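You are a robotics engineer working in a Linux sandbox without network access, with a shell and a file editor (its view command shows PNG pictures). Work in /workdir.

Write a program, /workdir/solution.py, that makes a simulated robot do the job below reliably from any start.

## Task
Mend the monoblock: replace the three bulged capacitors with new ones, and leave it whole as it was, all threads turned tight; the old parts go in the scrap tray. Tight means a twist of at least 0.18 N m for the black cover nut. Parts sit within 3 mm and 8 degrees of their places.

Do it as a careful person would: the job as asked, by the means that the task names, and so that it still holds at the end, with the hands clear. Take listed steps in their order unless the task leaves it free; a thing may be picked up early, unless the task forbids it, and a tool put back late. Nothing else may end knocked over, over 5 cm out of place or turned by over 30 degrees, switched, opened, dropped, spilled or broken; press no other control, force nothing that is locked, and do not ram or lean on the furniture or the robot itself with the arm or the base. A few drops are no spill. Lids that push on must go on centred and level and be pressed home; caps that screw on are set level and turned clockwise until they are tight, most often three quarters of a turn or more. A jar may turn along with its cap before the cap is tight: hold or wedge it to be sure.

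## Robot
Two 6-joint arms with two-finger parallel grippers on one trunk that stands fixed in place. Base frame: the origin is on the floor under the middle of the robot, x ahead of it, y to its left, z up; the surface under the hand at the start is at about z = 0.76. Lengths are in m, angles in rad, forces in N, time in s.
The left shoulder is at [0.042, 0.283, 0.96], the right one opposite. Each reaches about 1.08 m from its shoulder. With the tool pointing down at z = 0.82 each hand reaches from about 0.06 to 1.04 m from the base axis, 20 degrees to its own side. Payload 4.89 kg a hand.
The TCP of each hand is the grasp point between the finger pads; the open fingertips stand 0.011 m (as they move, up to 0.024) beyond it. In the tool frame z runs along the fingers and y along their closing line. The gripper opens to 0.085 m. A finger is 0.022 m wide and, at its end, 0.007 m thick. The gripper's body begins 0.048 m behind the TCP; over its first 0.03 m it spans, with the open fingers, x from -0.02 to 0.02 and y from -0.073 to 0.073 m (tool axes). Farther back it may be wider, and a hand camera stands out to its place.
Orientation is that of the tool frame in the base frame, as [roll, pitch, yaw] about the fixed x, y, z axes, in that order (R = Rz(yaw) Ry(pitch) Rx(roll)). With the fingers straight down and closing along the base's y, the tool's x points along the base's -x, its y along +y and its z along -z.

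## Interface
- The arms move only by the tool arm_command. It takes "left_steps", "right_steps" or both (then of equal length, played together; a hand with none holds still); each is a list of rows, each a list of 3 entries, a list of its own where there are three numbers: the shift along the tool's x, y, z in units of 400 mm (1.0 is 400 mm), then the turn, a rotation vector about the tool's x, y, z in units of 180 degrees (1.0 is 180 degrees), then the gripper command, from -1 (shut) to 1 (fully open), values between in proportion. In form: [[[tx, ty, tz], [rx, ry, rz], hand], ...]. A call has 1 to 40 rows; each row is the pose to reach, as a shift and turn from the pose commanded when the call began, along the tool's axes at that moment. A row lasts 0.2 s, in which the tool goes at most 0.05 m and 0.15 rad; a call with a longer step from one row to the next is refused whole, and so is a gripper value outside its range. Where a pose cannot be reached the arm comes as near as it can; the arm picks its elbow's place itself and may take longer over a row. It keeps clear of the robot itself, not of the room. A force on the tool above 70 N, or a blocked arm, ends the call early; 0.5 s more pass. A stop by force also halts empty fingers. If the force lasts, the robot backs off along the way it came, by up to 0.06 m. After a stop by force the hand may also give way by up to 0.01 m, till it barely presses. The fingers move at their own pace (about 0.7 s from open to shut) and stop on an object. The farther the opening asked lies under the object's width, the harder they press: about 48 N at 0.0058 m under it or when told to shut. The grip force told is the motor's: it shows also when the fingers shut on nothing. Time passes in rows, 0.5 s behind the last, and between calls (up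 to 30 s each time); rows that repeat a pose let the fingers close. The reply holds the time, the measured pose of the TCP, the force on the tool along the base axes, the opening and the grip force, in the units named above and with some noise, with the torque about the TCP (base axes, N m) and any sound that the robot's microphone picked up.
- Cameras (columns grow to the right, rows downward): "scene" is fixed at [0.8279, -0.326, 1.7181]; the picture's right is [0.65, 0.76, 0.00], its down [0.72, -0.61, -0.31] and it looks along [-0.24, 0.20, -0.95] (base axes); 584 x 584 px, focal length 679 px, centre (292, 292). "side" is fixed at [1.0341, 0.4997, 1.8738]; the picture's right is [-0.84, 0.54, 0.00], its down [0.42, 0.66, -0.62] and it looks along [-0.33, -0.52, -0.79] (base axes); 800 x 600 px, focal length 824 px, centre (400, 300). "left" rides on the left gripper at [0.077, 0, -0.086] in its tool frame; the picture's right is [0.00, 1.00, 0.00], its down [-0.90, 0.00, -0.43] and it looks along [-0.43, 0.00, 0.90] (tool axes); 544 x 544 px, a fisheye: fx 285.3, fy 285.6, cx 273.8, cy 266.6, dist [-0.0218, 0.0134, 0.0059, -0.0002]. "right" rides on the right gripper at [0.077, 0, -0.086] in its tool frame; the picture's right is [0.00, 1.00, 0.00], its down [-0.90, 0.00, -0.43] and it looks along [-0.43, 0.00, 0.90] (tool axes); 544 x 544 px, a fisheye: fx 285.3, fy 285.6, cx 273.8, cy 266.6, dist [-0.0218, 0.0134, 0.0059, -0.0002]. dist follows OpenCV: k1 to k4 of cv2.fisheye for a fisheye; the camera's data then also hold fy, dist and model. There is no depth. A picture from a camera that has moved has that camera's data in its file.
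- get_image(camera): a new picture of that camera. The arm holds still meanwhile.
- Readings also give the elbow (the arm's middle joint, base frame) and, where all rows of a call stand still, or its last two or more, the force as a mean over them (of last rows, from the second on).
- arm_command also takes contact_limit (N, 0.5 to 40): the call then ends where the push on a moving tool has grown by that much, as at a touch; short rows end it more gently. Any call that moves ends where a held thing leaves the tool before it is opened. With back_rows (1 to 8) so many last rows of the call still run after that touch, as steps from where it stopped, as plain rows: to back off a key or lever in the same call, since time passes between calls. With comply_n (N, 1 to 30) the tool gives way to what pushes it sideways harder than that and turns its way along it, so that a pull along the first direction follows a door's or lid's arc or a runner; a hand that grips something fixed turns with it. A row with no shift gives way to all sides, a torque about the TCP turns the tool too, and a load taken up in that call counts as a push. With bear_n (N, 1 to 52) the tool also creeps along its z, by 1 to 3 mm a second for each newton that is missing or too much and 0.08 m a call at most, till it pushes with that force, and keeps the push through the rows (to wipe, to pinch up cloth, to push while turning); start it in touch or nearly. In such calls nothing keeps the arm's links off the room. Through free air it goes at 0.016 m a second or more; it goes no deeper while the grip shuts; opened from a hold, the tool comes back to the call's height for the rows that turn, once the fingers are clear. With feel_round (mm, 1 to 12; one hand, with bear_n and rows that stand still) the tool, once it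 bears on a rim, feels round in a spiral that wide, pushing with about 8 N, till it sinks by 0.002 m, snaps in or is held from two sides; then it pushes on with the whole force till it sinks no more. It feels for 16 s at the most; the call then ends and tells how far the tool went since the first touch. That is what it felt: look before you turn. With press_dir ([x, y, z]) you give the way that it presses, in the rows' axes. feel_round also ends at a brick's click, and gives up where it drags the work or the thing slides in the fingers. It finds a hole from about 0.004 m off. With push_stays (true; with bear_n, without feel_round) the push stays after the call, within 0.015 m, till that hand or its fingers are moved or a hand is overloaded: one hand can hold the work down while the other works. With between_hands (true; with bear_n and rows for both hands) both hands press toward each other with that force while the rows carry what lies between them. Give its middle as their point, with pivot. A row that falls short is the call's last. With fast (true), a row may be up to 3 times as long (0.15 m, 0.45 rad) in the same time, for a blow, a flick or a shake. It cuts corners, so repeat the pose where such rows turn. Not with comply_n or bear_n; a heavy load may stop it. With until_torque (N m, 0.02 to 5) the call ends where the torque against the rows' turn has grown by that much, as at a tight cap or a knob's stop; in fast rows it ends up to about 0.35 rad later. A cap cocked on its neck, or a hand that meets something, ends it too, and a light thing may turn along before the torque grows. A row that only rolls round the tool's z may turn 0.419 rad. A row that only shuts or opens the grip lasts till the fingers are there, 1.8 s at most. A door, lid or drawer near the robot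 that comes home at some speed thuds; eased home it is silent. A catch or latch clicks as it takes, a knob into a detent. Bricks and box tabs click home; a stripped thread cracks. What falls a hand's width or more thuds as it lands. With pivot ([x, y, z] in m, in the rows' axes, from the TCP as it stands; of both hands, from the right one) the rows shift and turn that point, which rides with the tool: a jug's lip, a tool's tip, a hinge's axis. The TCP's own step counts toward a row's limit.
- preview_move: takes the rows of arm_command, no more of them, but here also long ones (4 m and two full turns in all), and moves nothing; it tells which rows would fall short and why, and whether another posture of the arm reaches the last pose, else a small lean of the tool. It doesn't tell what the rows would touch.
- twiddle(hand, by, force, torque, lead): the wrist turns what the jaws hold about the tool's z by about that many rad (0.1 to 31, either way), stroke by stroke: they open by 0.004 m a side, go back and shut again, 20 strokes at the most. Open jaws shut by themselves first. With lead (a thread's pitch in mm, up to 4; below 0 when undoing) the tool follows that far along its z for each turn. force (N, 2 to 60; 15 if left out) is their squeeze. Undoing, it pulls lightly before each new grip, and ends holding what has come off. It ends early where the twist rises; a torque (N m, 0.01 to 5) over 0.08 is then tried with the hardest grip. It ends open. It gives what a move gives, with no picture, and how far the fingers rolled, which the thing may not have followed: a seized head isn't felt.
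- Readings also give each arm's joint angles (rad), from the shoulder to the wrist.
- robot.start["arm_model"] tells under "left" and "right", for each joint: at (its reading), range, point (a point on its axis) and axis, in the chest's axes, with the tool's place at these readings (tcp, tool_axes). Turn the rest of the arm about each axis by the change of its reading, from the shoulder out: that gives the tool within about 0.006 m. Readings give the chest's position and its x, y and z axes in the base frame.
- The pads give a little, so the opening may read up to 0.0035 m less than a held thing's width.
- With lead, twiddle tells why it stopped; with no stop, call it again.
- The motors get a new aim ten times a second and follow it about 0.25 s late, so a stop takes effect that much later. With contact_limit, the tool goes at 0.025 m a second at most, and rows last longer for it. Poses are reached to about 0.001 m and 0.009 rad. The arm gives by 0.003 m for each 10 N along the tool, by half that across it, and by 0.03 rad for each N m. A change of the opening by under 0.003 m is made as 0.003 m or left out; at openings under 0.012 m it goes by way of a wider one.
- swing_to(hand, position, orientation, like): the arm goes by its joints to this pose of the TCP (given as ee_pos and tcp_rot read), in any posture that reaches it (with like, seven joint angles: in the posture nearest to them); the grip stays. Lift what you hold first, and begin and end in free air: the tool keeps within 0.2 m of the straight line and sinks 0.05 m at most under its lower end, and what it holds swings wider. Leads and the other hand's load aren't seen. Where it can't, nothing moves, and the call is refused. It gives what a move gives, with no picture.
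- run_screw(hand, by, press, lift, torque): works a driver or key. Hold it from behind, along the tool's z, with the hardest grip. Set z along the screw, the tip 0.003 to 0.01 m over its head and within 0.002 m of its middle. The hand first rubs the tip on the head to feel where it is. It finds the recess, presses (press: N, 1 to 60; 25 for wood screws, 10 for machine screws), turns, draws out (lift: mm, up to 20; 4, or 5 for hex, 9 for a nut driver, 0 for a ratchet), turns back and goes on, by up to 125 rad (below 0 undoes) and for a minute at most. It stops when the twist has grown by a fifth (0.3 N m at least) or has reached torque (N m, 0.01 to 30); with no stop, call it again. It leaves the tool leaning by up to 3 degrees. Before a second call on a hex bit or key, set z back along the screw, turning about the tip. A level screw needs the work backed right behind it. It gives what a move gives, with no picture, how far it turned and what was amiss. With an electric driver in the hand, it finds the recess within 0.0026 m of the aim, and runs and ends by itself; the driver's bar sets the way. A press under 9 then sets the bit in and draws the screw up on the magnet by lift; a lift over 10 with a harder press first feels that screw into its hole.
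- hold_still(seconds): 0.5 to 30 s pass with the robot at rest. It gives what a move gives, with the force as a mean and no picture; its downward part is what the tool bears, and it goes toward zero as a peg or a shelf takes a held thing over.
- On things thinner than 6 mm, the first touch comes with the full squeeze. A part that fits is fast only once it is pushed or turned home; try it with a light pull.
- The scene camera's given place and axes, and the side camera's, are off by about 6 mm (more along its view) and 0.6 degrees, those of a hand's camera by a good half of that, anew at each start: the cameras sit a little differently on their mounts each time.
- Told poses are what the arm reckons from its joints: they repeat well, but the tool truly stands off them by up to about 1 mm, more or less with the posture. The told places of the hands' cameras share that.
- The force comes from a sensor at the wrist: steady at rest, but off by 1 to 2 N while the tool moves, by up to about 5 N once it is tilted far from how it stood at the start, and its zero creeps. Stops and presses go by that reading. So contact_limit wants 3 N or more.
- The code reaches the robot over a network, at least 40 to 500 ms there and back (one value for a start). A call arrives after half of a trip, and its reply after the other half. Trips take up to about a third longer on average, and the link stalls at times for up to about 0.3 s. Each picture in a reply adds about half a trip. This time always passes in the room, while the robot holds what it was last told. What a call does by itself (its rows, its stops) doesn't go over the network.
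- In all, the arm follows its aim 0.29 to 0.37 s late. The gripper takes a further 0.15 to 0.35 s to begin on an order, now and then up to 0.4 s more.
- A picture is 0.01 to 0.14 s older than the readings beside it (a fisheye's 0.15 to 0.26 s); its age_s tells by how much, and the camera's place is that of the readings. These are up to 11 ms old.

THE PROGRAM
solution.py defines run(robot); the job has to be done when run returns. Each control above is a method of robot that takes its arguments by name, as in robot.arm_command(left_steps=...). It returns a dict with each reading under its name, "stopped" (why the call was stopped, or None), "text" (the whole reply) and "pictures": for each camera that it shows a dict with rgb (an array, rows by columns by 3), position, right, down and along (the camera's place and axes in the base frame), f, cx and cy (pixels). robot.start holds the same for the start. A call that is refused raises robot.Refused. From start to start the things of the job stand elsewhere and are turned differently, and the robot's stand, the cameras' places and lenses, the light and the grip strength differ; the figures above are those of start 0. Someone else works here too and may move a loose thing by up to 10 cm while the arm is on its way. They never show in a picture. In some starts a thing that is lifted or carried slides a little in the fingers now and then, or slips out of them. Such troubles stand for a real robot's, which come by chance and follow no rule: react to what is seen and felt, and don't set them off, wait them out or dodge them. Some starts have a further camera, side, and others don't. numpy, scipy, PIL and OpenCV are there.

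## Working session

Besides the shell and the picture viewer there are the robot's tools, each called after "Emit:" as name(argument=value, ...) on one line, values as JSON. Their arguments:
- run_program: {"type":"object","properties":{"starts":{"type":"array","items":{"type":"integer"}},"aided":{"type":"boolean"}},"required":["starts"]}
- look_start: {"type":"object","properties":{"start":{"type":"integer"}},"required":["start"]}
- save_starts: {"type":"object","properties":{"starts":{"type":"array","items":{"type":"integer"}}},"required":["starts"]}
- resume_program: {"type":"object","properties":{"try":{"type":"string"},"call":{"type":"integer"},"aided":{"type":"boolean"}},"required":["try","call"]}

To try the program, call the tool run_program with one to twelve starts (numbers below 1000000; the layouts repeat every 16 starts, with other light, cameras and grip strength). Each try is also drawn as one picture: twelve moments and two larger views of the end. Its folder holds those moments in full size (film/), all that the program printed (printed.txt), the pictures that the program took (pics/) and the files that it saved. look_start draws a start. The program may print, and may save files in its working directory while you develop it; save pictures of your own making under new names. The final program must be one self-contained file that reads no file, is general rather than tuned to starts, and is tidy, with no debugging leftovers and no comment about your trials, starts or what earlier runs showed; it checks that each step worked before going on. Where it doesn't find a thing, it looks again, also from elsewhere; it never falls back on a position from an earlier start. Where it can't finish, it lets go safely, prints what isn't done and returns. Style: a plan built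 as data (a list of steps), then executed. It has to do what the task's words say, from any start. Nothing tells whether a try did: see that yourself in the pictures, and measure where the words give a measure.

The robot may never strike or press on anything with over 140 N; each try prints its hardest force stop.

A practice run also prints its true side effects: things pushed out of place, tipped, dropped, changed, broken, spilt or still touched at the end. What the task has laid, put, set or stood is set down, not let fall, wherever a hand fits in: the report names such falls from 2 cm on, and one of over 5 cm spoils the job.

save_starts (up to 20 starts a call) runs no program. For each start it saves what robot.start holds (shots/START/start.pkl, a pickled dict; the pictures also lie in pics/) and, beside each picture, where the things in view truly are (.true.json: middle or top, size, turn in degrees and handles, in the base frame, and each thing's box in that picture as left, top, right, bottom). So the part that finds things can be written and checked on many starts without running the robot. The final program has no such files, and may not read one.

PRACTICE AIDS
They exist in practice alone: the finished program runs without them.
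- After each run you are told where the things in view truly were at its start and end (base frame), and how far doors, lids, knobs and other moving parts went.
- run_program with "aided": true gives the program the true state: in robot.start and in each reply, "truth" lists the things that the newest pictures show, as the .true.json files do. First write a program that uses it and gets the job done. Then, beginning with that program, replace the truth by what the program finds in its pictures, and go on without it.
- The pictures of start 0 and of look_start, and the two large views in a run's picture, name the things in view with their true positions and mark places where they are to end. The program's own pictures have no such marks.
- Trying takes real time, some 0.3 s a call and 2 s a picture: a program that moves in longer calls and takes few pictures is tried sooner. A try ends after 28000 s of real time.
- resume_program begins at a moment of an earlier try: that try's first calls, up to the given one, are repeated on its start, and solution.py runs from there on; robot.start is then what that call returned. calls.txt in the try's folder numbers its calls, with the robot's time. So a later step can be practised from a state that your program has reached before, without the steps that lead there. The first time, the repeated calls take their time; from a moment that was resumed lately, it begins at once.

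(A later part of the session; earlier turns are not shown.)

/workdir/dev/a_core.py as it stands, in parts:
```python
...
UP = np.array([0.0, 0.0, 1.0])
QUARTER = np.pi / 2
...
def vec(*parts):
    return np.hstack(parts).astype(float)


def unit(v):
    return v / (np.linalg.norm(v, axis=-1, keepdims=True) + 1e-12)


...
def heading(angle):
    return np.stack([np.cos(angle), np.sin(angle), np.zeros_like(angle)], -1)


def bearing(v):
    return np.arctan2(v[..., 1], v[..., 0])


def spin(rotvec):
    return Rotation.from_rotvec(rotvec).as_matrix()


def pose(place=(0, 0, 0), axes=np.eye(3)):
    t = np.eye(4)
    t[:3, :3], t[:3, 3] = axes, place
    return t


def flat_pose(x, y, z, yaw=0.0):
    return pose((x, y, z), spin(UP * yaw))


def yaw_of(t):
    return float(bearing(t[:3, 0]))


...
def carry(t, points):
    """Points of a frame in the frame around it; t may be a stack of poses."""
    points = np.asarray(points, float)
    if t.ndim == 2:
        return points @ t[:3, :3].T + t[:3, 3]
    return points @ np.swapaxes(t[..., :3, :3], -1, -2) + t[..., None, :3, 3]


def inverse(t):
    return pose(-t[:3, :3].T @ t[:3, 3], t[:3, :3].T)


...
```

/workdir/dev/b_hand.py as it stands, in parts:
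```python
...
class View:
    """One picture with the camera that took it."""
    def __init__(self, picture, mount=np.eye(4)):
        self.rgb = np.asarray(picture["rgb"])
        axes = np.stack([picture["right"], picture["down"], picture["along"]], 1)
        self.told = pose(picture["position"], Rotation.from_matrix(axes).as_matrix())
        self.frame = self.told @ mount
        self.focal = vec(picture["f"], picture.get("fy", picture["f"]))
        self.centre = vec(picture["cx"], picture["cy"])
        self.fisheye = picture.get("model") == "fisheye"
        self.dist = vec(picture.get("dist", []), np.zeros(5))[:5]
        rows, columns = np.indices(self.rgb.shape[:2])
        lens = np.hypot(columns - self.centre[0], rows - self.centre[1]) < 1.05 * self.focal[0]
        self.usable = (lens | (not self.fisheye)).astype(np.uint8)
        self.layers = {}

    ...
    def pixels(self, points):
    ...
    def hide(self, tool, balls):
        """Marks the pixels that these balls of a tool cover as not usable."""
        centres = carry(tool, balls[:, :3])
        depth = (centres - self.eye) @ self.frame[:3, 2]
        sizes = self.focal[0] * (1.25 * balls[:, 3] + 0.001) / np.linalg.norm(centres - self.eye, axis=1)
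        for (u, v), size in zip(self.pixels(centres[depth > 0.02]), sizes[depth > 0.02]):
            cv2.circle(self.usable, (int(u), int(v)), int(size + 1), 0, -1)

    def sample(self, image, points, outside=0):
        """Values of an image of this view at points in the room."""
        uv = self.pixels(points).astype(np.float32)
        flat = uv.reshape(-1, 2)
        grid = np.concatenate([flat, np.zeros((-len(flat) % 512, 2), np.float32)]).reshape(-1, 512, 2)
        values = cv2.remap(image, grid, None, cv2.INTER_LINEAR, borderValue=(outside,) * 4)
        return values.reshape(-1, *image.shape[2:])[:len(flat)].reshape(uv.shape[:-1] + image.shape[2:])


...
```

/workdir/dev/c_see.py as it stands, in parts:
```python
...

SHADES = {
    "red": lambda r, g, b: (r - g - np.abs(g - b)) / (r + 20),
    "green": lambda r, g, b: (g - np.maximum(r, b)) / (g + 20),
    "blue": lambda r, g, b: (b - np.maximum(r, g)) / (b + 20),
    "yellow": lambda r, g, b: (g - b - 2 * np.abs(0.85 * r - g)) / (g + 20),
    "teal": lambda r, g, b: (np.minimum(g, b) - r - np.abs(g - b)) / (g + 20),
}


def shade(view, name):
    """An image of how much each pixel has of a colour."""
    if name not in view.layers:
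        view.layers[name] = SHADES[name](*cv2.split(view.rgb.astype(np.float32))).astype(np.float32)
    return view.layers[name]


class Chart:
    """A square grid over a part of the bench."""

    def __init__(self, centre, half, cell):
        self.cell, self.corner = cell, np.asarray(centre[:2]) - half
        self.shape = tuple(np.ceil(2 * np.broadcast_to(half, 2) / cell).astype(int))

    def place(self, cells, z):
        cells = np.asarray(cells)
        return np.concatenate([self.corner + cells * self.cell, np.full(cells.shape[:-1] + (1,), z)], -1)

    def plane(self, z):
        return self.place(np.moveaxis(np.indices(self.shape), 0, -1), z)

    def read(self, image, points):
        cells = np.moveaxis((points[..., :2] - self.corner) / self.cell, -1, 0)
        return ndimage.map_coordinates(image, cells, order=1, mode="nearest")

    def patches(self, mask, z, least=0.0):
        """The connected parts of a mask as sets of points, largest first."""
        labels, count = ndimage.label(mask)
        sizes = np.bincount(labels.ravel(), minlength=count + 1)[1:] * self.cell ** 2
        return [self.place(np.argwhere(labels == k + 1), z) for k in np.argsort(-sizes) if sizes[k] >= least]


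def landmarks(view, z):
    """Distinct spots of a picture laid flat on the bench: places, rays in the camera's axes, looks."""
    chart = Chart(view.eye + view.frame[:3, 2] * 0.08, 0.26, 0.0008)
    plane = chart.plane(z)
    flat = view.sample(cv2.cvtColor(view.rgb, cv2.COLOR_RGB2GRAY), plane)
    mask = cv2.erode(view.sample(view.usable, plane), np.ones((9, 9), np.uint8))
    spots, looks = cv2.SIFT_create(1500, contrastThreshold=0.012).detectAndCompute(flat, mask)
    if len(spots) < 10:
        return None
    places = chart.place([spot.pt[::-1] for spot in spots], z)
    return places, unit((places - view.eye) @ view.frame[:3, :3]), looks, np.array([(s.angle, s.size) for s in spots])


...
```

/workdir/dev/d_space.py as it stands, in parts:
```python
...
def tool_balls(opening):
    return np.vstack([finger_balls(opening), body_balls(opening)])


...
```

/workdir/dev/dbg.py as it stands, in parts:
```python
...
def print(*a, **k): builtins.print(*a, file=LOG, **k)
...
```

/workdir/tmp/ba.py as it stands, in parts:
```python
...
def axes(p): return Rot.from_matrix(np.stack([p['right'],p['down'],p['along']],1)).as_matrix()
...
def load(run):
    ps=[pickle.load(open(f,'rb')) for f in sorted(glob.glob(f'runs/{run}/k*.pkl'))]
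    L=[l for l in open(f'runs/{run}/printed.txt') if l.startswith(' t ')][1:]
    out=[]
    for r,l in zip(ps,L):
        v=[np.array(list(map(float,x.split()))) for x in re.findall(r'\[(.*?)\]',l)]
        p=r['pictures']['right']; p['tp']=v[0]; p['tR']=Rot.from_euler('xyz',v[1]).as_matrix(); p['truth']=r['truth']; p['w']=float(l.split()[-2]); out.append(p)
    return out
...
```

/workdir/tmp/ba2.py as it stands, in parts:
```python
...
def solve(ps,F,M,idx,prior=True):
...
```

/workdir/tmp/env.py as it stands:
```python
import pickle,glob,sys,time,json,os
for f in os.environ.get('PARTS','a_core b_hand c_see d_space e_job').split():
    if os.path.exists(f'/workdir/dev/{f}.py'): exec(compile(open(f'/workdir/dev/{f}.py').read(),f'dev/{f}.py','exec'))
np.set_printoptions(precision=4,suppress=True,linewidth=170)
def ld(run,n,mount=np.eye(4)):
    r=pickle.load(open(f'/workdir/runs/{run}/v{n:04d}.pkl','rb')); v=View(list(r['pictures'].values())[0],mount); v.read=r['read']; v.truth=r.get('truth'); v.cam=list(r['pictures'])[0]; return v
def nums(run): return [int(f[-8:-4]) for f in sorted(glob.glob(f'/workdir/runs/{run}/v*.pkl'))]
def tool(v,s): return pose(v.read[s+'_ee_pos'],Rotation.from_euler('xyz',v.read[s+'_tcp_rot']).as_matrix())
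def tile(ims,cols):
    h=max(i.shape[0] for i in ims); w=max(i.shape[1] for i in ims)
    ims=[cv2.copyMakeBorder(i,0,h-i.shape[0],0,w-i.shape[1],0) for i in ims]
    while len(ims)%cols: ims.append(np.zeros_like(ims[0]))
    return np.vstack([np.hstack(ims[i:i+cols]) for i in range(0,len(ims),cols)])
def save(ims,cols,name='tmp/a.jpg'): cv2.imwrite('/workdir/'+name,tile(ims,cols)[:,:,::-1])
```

View /workdir/tmp/a.jpg

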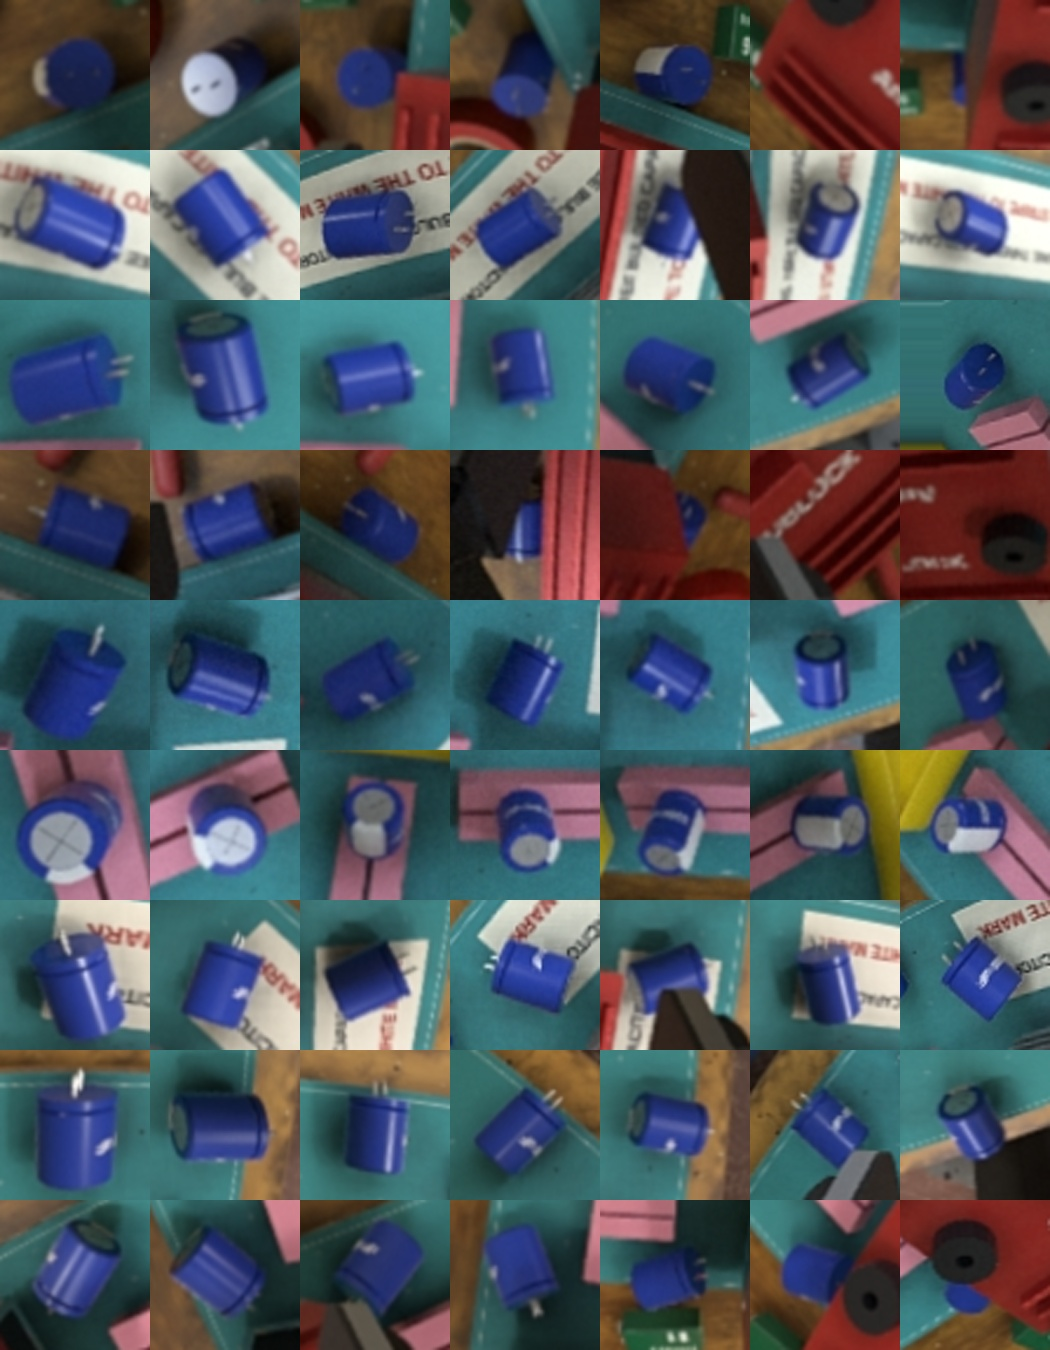

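View /workdir/tmp/b.jpg

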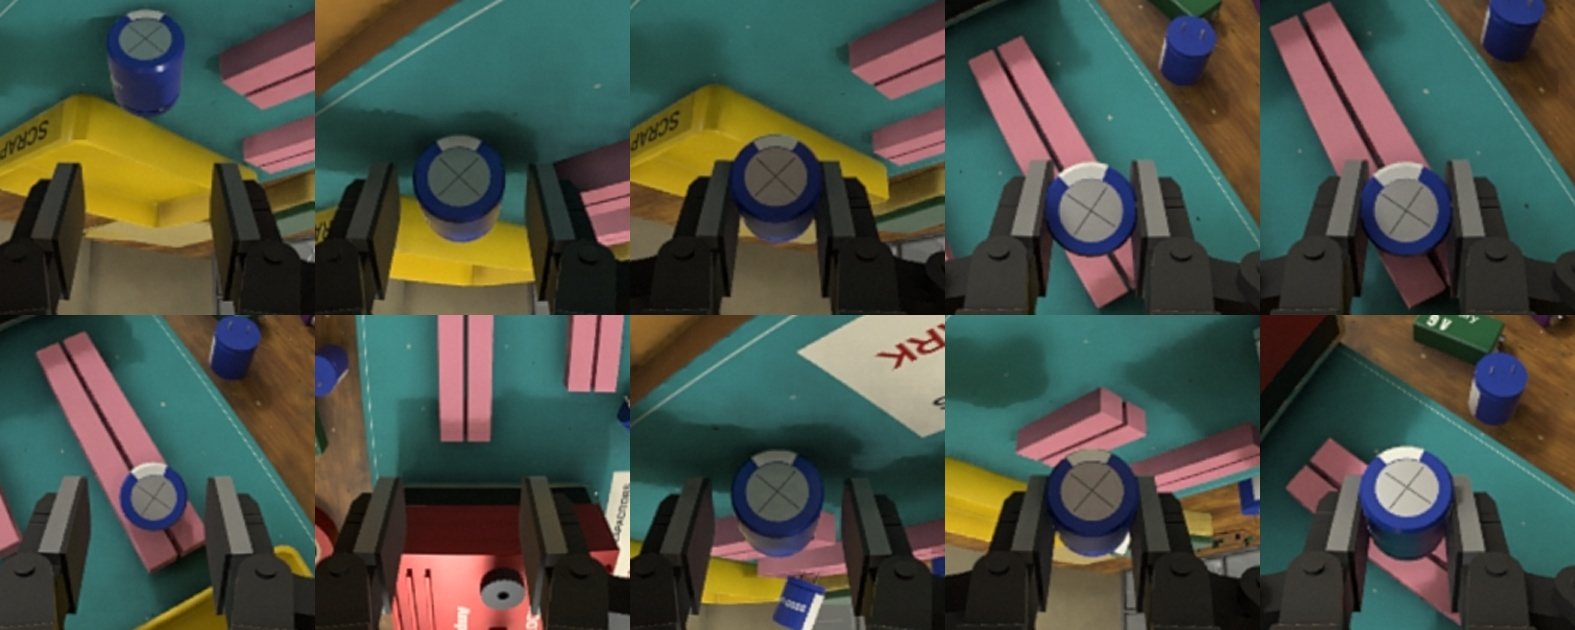

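```bash
cd /workdir && python3 - <<'E'
s=open('dev/c_see.py').read()
a=s.index('SHADES = {'); b=s.index('class Chart')
s=s[:a]+'''SHADES = {
    "red": lambda r, g, b: 2 * (r - g - np.abs(g - b)) / (r + 20),
    "green": lambda r, g, b: 2.5 * (g - np.maximum(r, b)) / (g + 20),
    "blue": lambda r, g, b: 2 * (b - np.maximum(r, g)) / (b + 20),
    "yellow": lambda r, g, b: 1.5 * (g - b - 3 * np.abs(0.86 * r - g)) / (g + 20),
    "teal": lambda r, g, b: 2.5 * (np.minimum(g, b) - r - np.abs(g - b)) / (g + 20),
    "pink": lambda r, g, b: (np.minimum(r - g, 0.7 * b) - 2 * np.maximum(g - b, 0)) / 50,
    "brown": lambda r, g, b: 3 * (r - g - 0.3 * np.abs(g - b)) / (r + 20),
    "wood": lambda r, g, b: 1 - (np.abs(g - 0.7 * r) + np.maximum(b - 0.72 * g, 0)) / (0.22 * r + 2),
    "grey": lambda r, g, b: 1 - 2.4 * np.ptp([r, g, b], axis=0) / (np.max([r, g, b], axis=0) + 20),
    "black": lambda r, g, b: 1.25 - (np.ptp([r, g, b], axis=0) + 0.2 * g) / 40,
    "white": lambda r, g, b: np.min([r, g, b], axis=0) / 130 - 0.2,
}


def shade(view, name):
    """An image that is about 1 where a pixel has the named colour, and 0 or less where it has not."""
    if name not in view.layers:
        view.layers[name] = SHADES[name](*cv2.split(view.rgb.astype(np.float32))).astype(np.float32)
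    return view.layers[name]


class Prism:
    """A part of a thing's looks: a circle (one size) or rectangle (two half sizes) drawn out along z."""

    def __init__(self, colour, size, low, high=None, x=0.0, y=0.0, hole=False, count=40):
        self.colour, self.centre, self.sign = colour, vec(x, y, 0), -1 if hole else 1
        self.low, self.high = low, low if high is None else high
        self.radius = size if np.isscalar(size) else None
        if self.radius:
            self.normals = heading(np.arange(count) * 2 * np.pi / count)
            self.points = self.normals * size + self.centre
        else:
            half, points, normals = vec(size, 0), [], []
            for out in heading(np.arange(4) * QUARTER):
                along = np.cross(UP, out) * half
                n = max(4, round(count * np.abs(along).sum() / (2 * half.sum())))
                points += [out * half + along * share for share in np.linspace(-1, 1, n + 2)[1:-1]]
                normals += [out] * n
            self.points, self.normals = np.array(points) + self.centre, np.array(normals)

    def contour(self, eye):
        """Points on the outline as it shows from the eye, and the way out of the colour at each."""
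        facing = ((eye - self.points) * self.normals).sum(1) > 0
        points, ways = [], []
        for z, up in ((self.high, 1), (self.low, -1)):
            on = facing ^ (up * (eye[2] - z) > 0)
            rim, out = self.points[on] + UP * z, self.normals[on]
            way = unit(np.cross(rim - eye, np.cross(UP, out)))
            points.append(rim)
            ways.append(way * np.sign((way * (out + UP * up)).sum(1))[:, None])
        aside = (eye - self.centre) * [1, 1, 0]
        if self.radius and np.linalg.norm(aside) > 2 * self.radius:
            n = int(len(self.points) * (self.high - self.low) / (2 * np.pi * self.radius) * np.hypot(*unit(eye)[:2]))
            for side in (-1, 1):
                out = heading(bearing(aside) + side * np.arccos(self.radius / np.linalg.norm(aside)))
                points.append(self.centre + out * self.radius + UP * np.linspace(self.low, self.high, n + 2)[1:-1, None])
                ways.append(np.tile(out, (n, 1)))
        return np.vstack(points), self.sign * np.vstack(ways)


def edges(view, part, frame, width):
    """Seeks a part's outline within width of where it should be. Rows: point, way, miss, pixel size, strength."""
    eye = carry(inverse(frame), view.eye)
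    points, ways = part.contour(eye)
    pixel = np.linalg.norm(points - eye, axis=1) / view.focal[0]
    step, index = np.maximum(width, 3 * pixel) / 10, np.arange(-16, 17)
    lines = carry(frame, (points[:, None] + (step[:, None] * index)[..., None] * ways[:, None]).reshape(-1, 3))
    lines = lines.reshape(-1, len(index), 3)
    profile = view.sample(shade(view, part.colour), lines)
    usable = view.sample(view.usable, lines) > 0
    drop = -8 * ndimage.gaussian_filter1d(profile, 2.2, order=1)[:, 6:-6]
    inside = np.clip(2.5 * ndimage.gaussian_filter1d(profile, 1.5)[:, 1:-11], 0, 1)
    clear = ndimage.minimum_filter1d(usable, 9)[:, 6:-6]
    strength = np.clip(drop, 0, None) * inside * clear
    best = np.argmax(np.sqrt(strength) * (1 - 0.005 * index[6:-6] ** 2), 1)
    for _ in range(3):
        around = np.take_along_axis(drop, np.clip(best, 1, 19)[:, None] + [-1, 0, 1], 1)
        best = np.clip(best, 1, 19) + np.argmax(around, 1) - 1
    bend = np.minimum(around @ [1, -2, 1], -1e-6)
    miss = (best - 10 + np.clip(around @ [0.5, 0, -0.5] / bend, -0.5, 0.5)) * step
    found = np.clip(2.5 * np.take_along_axis(strength, best[:, None], 1)[:, 0], 0, 1)
    return np.c_[points, ways, miss, pixel, found][clear[:, 10]]


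def fit(views, parts, frame, slack, width=0.006):
    """Moves a frame till its parts' outlines lie on the pictures' edges. slack: how far it may be off, along and
    about its own axes. Returns the frame and the share of the visible outline that matches."""
    stiff, moved = 1 / np.maximum(np.asarray(slack, float), 1e-6) ** 2, np.zeros(6)
    for width in width * np.array([1, 0.8, 0.5, 0.3, 0.15, 0, 0]):
        rows = np.vstack([edges(view, part, frame, width) for view in views for part in parts] + [np.zeros((0, 9))])
        if len(rows) < 12:
            return frame, 0.0
        point, way, miss, pixel, found = rows[:, :3], rows[:, 3:6], *rows[:, 6:].T
        lever, move = np.c_[way, np.cross(point, way)], np.zeros(6)
        for scale in (2, 1, 0.7):
            off = (miss - lever @ move) / (scale * np.maximum(pixel, width / 4))
            weight = found ** 2 / (1 + off ** 2) ** 2 / (2 * pixel) ** 2
            move = np.linalg.solve((lever.T * weight) @ lever + np.diag(stiff), lever.T @ (weight * miss) - stiff * moved)
        frame, moved = frame @ pose(move[:3], spin(move[3:])), moved + move
    return frame, float(np.mean(found * np.exp(-((miss - lever @ move) / (1.2 * pixel)) ** 2)))


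'''+s[b:]
open('dev/c_see.py','w').write(s)
s=open('dev/b_hand.py').read()
s=s.replace('''        grid = np.concatenate([flat, np.zeros((-len(flat) % 512, 2), np.float32)]).reshape(-1, 512, 2)
        values = cv2.remap(image, grid, None,''','''        rows = np.concatenate([flat, np.zeros((512 - len(flat) % 512, 2), np.float32)]).reshape(-1, 512, 2)
        values = cv2.remap(image, rows, None,''')
open('dev/b_hand.py','w').write(s)
E
cat >> tmp/env.py <<'E'
def survey(s):
    M=pickle.load(open('/workdir/tmp/mounts.pkl','rb')); run=f'013_start{s}'
    vs=[ld(run,n) for n in nums(run)]
    for v in vs: v.frame=v.told@M[s,v.cam]; v.hide(tool(v,v.cam),tool_balls(0.085))
    T={}
    for v in vs:
        for t in v.truth: T[t['name'],tuple(t.get('centre',t.get('top')))]=t
    return vs,list(T.values())
ALL=(1,2,4,7,8,9,10,11,12,13,14,15)
def draw(v,parts,frame,half=60,scale=4,at=None):
    c=v.pixels(frame[:3,3] if at is None else at); im=cv2.resize(cv2.getRectSubPix(v.rgb,(2*half,2*half),tuple(c.astype(float))),None,fx=scale,fy=scale,interpolation=cv2.INTER_CUBIC)
    for p in parts:
        for u in v.pixels(carry(frame,p.contour(carry(inverse(frame),v.eye))[0])):
            q=((u-c+half)*scale-0.5); cv2.circle(im,(int(round(q[0])),int(round(q[1]))),1,(255,255,0),-1)
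    return im
E
cat > tmp/t.py <<'E'
exec(open('tmp/env.py').read())
np.set_printoptions(precision=2)
COVER=[Prism('red',(0.065,0.1),0.030,0.076,count=80)]
NUTS=[Prism('grey',0.012,0.076,0.09,y=y) for y in(-0.083,0.083)]
BOARD=[Prism('teal',(0.115,0.37),-0.012,0,count=160)]
TRAY=[Prism('yellow',(0.075,0.0475),0,0.025,count=80)]
rng=np.random.default_rng(0)
for s in ALL:
    vs,T=survey(s); t0=time.time(); out=[]
    for name,parts in (('finned cover',COVER),('finned cover',NUTS),('teal job board',BOARD),('scrap tray',TRAY)):
        t=[t for t in T if t['name']==name][0]; c=t.get('centre',t.get('top'))
        F=flat_pose(c[0],c[1],0.772,np.radians(t['yaw']+90)); F0=F@flat_pose(*rng.uniform(-.004,.004,2),0,0.02)
        G,q=fit(vs,parts,F0,(.01,.01,.003,0,0,.1),0.008); d=inverse(F)@G
        out+=[np.r_[d[:3,3]*1000,np.degrees(yaw_of(d)),q]]
    print(s,*out,round(time.time()-t0,1))
E
python3 tmp/t.py
```

```text
1 [-0.22  1.51 -0.28 -0.02  0.5 ] [-0.48  0.68 -2.75  0.18  0.28] [-0.76  0.74  0.11 -0.05  0.59] [-0.62 -0.96  0.41  0.25  0.73] 0.7
2 [ 0.36  1.13 -0.4  -0.08  0.5 ] [ 1.39 -1.65  2.92  0.18  0.21] [ 0.01 -0.28  0.48  0.01  0.6 ] [-0.23 -0.4   1.46  0.08  0.72] 0.5
4 [ 0.24  0.86  0.25 -0.03  0.61] [ 0.8   0.67 -2.43  0.32  0.31] [-0.01  0.44  0.15  0.01  0.61] [-0.12 -0.03  0.34 -0.05  0.86] 0.5
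7 [-0.2   0.32  0.26  0.    0.56] [ 0.22  0.28 -2.57  0.34  0.28] [-0.55 -0.02  0.19  0.05  0.66] [-0.61  0.78  1.25  0.52  0.71] 0.5
8 [0.38 1.3  0.3  0.02 0.52] [-1.04  0.69 -1.5   0.01  0.27] [-0.09  0.09  0.54  0.03  0.62] [-0.02 -0.57  0.99  0.07  0.81] 0.5
9 [0.58 1.4  0.25 0.01 0.54] [ 1.21  0.72 -2.73  0.08  0.29] [ 0.32  0.63  0.73 -0.01  0.61] [0.52 0.67 0.97 0.19 0.66] 0.5
10 [0.57 0.77 0.59 0.05 0.55] [ 0.7  -0.39 -2.44 -0.25  0.28] [0.63 0.13 0.55 0.07 0.56] [ 0.77 -0.17  1.27  0.11  0.76] 0.5
11 [ 0.38  0.86  0.88 -0.04  0.58] [-0.79  0.08 -1.16  0.04  0.27] [0.27 0.09 0.6  0.02 0.6 ] [0.4  1.19 2.15 0.14 0.76] 0.5
12 [ 0.05 -0.03  0.6  -0.    0.59] [-0.89 -0.09 -1.23  0.    0.31] [-0.04 -0.81  0.2  -0.01  0.62] [-0.21 -0.01  2.11  0.1   0.79] 0.4
13 [ 0.66  0.72  0.53 -0.08  0.6 ] [ 0.67  0.7  -1.92  0.15  0.29] [ 0.58 -0.16  0.68 -0.    0.61] [0.23 0.01 1.52 0.12 0.78] 0.4
14 [ 0.04  0.65 -0.34 -0.08  0.62] [ 0.45  0.51 -3.17  0.01  0.31] [-0.19 -0.1  -0.57 -0.03  0.64] [-0.45 -0.44  0.42  0.08  0.81] 0.4
15 [ 0.49  0.87  1.07 -0.06  0.61] [ 0.58  0.86 -1.35  0.04  0.3 ] [ 0.21  0.53  1.06 -0.01  0.62] [-0.37 -0.58  1.2  -0.3   0.7 ] 0.4
```

```bash
cd /workdir && cat > tmp/t.py <<'E'
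exec(open('tmp/env.py').read())
NUT=[Prism('grey',0.012,0.076,0.09)]
ims=[]
for s in (4,12):
    vs,T=survey(s)
    t=[t for t in T if t['name']=='black cover nut'][0]; c=np.array(t['centre']); F=flat_pose(c[0],c[1],0.772)
    o=sorted([v for v in vs if v.sample(v.usable,c[None])[0]],key=lambda v:np.linalg.norm(v.eye-c))[:5]
    ims+=[draw(v,NUT,F,35,4,c) for v in o]
    for v in o:
        w=View.__new__(View); w.__dict__=dict(v.__dict__); w.rgb=np.dstack([np.clip(shade(v,'grey')*128+100,0,255).astype(np.uint8)]*3)
        ims.append(draw(w,[],F,35,4,c))
save(ims,5)
E
python3 tmp/t.py
```

```text
(no output)
```

View /workdir/tmp/a.jpg

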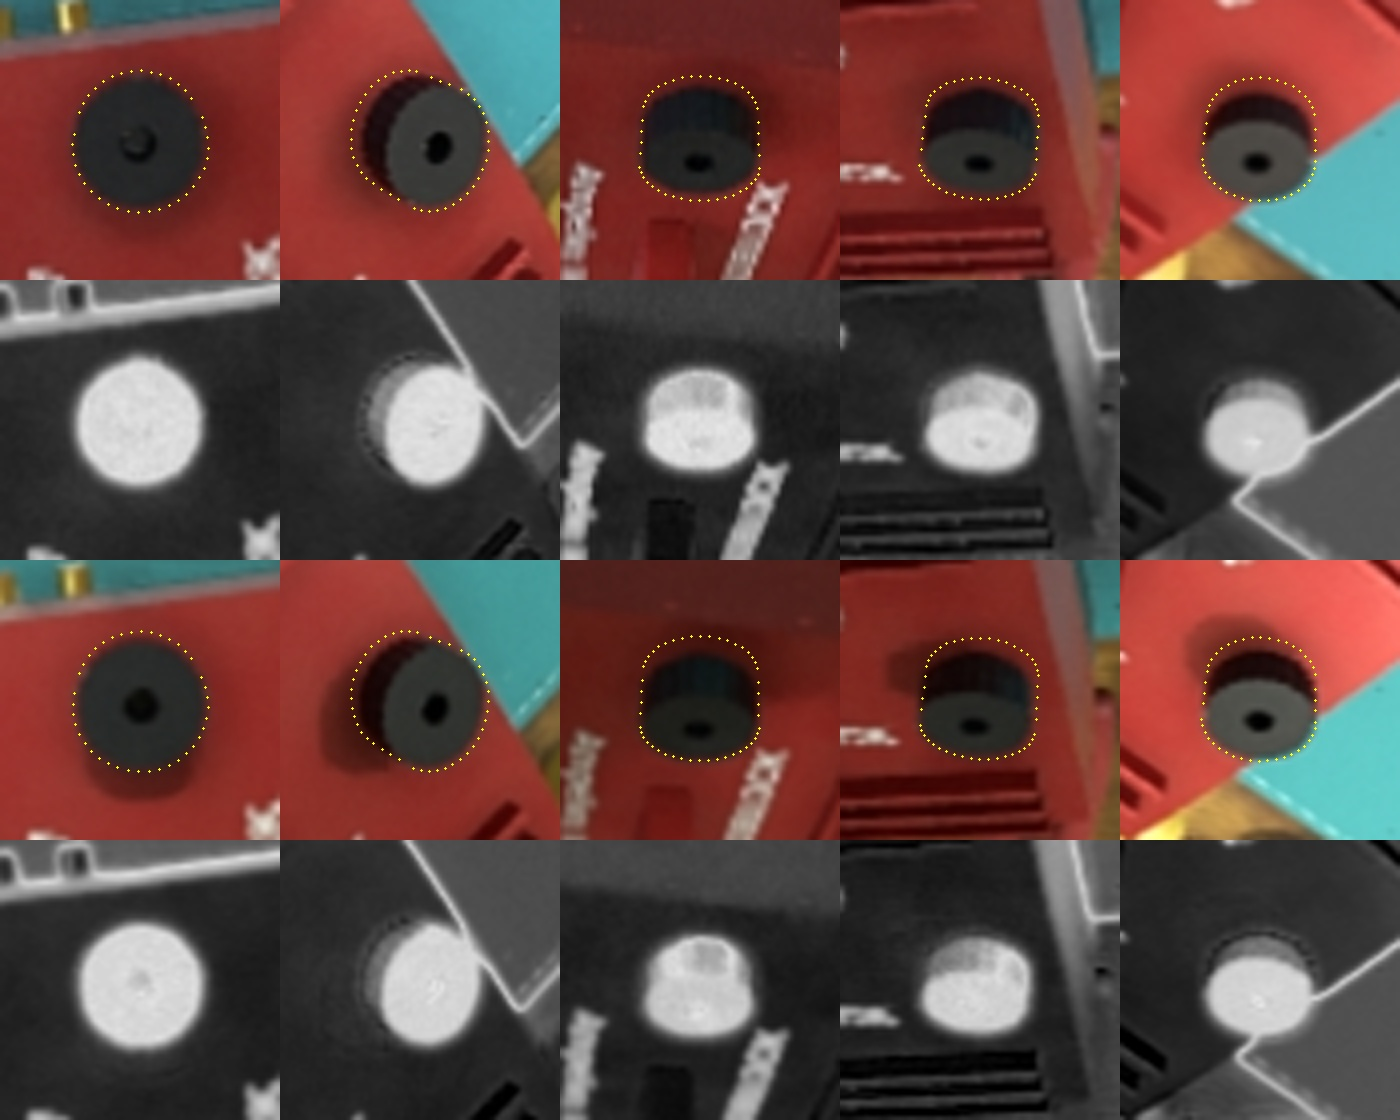

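```bash
cd /workdir && python3 - <<'E'
s=open('dev/c_see.py').read()
a=s.index('    for _ in range(3):\n        around'); b=s.index('    return np.c_[points, ways, miss')
s=s[:a]+'''    found = np.clip(2.5 * np.take_along_axis(strength, best[:, None], 1)[:, 0], 0, 1)
    slope = np.linalg.norm(ndimage.gaussian_filter1d(view.sample(view.rgb, lines), 2.2, 1, order=1), axis=2)[:, 6:-6]
    for _ in range(5):
        middle = np.clip(best, 1, 19)
        around = np.take_along_axis(slope, middle[:, None] + [-1, 0, 1], 1)
        best = middle + np.argmax(around, 1) - 1
    bend = np.minimum(around @ [1, -2, 1], -1e-6)
    miss = (middle - 10 + np.clip(around @ [0.5, 0, -0.5] / bend, -1, 1)) * step
'''+s[b:]
s=s.replace("cv2.split(view.rgb.astype(np.float32))","cv2.split(view.rgb)").replace("cv2.cvtColor(view.rgb, cv2.COLOR_RGB2GRAY)","view.rgb.mean(2).astype(np.uint8)")
open('dev/c_see.py','w').write(s)
s=open('dev/b_hand.py').read()
s=s.replace('np.asarray(picture["rgb"])','np.asarray(picture["rgb"], np.float32)')
open('dev/b_hand.py','w').write(s)
s=open('tmp/env.py').read()
s=s.replace("tile(ims,cols)[:,:,::-1])","np.clip(tile(ims,cols),0,255).astype(np.uint8)[:,:,::-1])")
open('tmp/env.py','w').write(s)
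E
cat > tmp/t.py <<'E'
exec(open('tmp/env.py').read())
np.set_printoptions(precision=2)
COVER=[Prism('red',(0.065,0.1),0.030,0.076,count=80)]
NUTS=[Prism('black',0.0118,0.076,0.09,y=y) for y in(-0.083,0.083)]
NUTS2=[Prism('grey',0.0118,0.076,0.09,y=y) for y in(-0.083,0.083)]
BOARD=[Prism('teal',(0.115,0.37),-0.012,0,count=160)]
TRAY=[Prism('yellow',(0.075,0.0475),0,0.025,count=80)]
rng=np.random.default_rng(0)
for s in ALL:
    vs,T=survey(s); t0=time.time(); out=[]
    for name,parts in (('finned cover',COVER),('finned cover',NUTS),('finned cover',NUTS2),('scrap tray',TRAY)):
        t=[t for t in T if t['name']==name][0]; c=t.get('centre',t.get('top'))
        F=flat_pose(c[0],c[1],0.772,np.radians(t['yaw']+90)); F0=F@flat_pose(*rng.uniform(-.004,.004,2),0,0.02)
        G,q=fit(vs,parts,F0,(.01,.01,.003,0,0,.1),0.008); d=inverse(F)@G
        out+=[np.r_[d[:3,3]*1000,np.degrees(yaw_of(d)),q]]
    print(s,*out,round(time.time()-t0,1))
E
python3 tmp/t.py
```

```text
1 [-0.05  0.58 -1.01 -0.08  0.64] [-0.05  0.5  -1.33 -0.1   0.53] [-0.09  0.46 -1.45 -0.1   0.5 ] [-1.17 -0.54 -0.15 -0.02  0.67] 0.6
2 [ 0.24  0.28 -0.43 -0.02  0.64] [ 0.02  0.03 -0.22  0.03  0.46] [ 0.    0.14 -0.74  0.11  0.45] [ 0.61 -0.16  0.38  0.05  0.66] 0.5
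4 [ 0.37  0.41 -0.23  0.02  0.72] [ 0.06  0.23 -0.34  0.08  0.53] [ 0.06  0.22 -0.52  0.1   0.5 ] [-0.33 -0.14 -0.29 -0.08  0.73] 0.5
7 [-0.12  0.1  -0.15  0.03  0.68] [-0.44  0.07 -0.48 -0.01  0.55] [-0.46  0.07 -0.61  0.    0.51] [-0.45  0.77 -0.2   0.46  0.65] 0.5
8 [ 0.36  0.41 -0.27 -0.    0.68] [ 0.17  0.31 -0.68  0.07  0.52] [ 0.14  0.34 -0.84  0.08  0.5 ] [-0.37 -0.22  0.56 -0.07  0.74] 0.5
9 [ 0.54  0.45 -0.08 -0.02  0.68] [ 0.42  0.28 -0.37  0.08  0.52] [ 0.38  0.32 -0.5   0.12  0.49] [ 0.26  0.67 -0.66 -0.02  0.62] 0.5
10 [ 0.75  0.1  -0.12  0.12  0.67] [ 0.34  0.15 -0.32  0.05  0.55] [ 0.33  0.12 -0.41  0.05  0.51] [ 0.91 -0.36  0.57  0.17  0.67] 0.5
11 [0.28 0.44 0.63 0.05 0.7 ] [-0.21  0.48  0.22 -0.03  0.53] [-0.15  0.48  0.14 -0.05  0.5 ] [0.14 0.73 0.78 0.14 0.64] 0.6
12 [ 0.1  -0.33  0.28 -0.03  0.7 ] [-0.15 -0.21  0.   -0.02  0.55] [-0.2  -0.24 -0.04 -0.01  0.51] [-0.41 -0.58  1.05  0.23  0.65] 0.5
13 [ 0.76  0.22  0.2  -0.04  0.72] [ 0.35  0.21 -0.11 -0.06  0.54] [ 0.32  0.22 -0.19 -0.04  0.51] [ 0.18 -0.04  0.34 -0.06  0.67] 0.5
14 [ 0.16  0.13 -0.81 -0.03  0.74] [-0.11  0.11 -1.15 -0.08  0.55] [-0.12  0.12 -1.22 -0.07  0.52] [-0.68 -0.29 -0.79 -0.06  0.67] 0.5
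15 [ 0.65  0.53  0.69 -0.04  0.72] [0.21 0.53 0.47 0.01 0.52] [0.22 0.5  0.27 0.   0.48] [-0.04 -0.37 -0.13 -0.36  0.64] 0.5
```

```bash
cd /workdir && cat > tmp/t.py <<'E'
exec(open('tmp/env.py').read())
ims=[]
for s in (4,9):
    vs,T=survey(s)
    t=[t for t in T if t['name']=='finned cover'][0]; c=np.array(t['centre'])
    ch=Chart(c+[-0.02,-0.21,0],0.09,0.0003); P=ch.plane(0.785)
    o=[v for v in vs if v.cam=='right']
    v=min(o,key=lambda v:np.linalg.norm((v.eye-c-[-0.02,-0.21,0])[:2]))
    im=v.sample(v.rgb,P).copy()
    for k in range(0,600,33): im[int(k*100/99),:8]=255; im[:8,int(k*100/99)]=255
    ims.append(im); ims.append(np.dstack([np.clip(v.sample(shade(v,'pink'),P),-0.5,1.5)*120+64]*3))
    m=np.mean([v.sample(shade(v,'pink'),P) for v in o[:5]],0)>0.5
    for p in ch.patches(m,0.785,1e-4): print(s,(p.min(0)-c)[:2],(p.max(0)-c)[:2])
save(ims,2)
E
python3 tmp/t.py
```

```text
Traceback (most recent call last):
  File "/workdir/tmp/t.py", line 10, in <module>
    for k in range(0,600,33): im[int(k*100/99),:8]=255; im[:8,int(k*100/99)]=255
                              ~~^^^^^^^^^^^^^^^^^^
IndexError: index 600 is out of bounds for axis 0 with size 600
```

View /workdir/tmp/a.jpg

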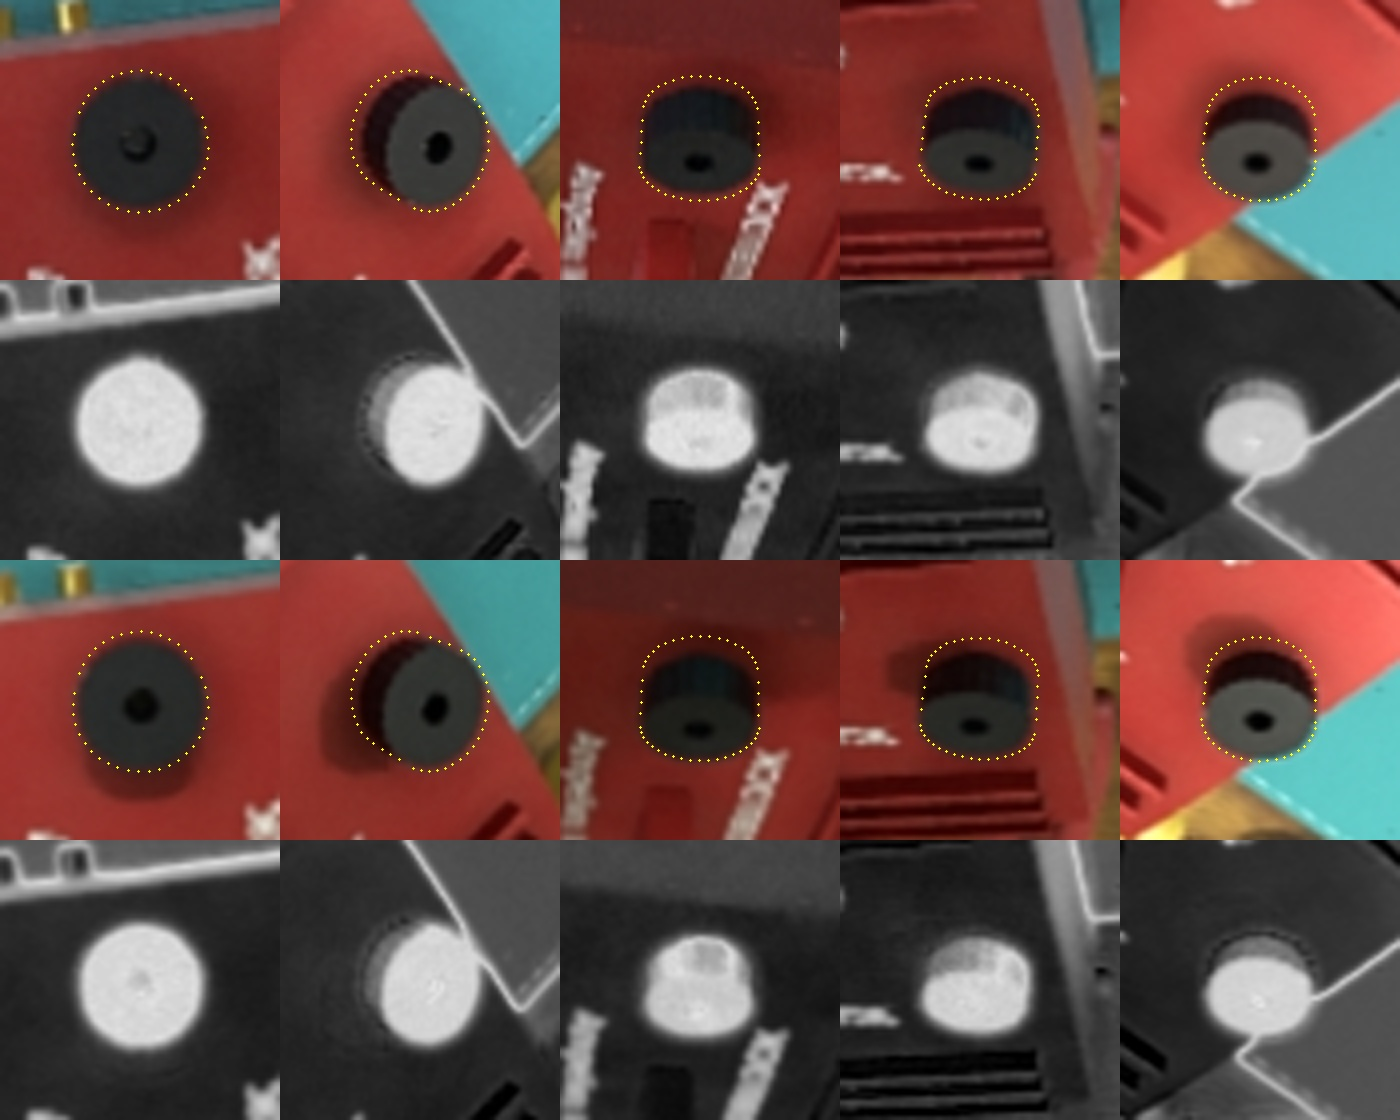

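```bash
cd /workdir && cat > tmp/t.py <<'E'
exec(open('tmp/env.py').read())
for s in (4,9,12):
    vs,T=survey(s)
    t=[t for t in T if t['name']=='finned cover'][0]; c=np.array(t['centre'])
    ch=Chart(c+[-0.02,-0.21,0],0.09,0.0003); P=ch.plane(0.785)
    o=[v for v in vs if v.cam=='right']
    m=np.sort([v.sample(shade(v,'pink'),P)+5*(v.sample(v.usable,P)==0) for v in o[:5]],0)[1]>0.5
    for p in ch.patches(m,0.785,1e-4): print(s,(np.percentile(p,0.5,0)-c)[:2],(np.percentile(p,99.5,0)-c)[:2])
E
python3 tmp/t.py
```

```text
4 [ 0.0031 -0.2637] [ 0.0349 -0.1356]
4 [-0.0701 -0.2271] [-0.0401 -0.1683]
9 [ 0.004  -0.2625] [ 0.0346 -0.1359]
9 [-0.0692 -0.2268] [-0.0398 -0.1686]
12 [ 0.0037 -0.264 ] [ 0.0343 -0.1362]
12 [-0.0698 -0.2274] [-0.0404 -0.1683]
```

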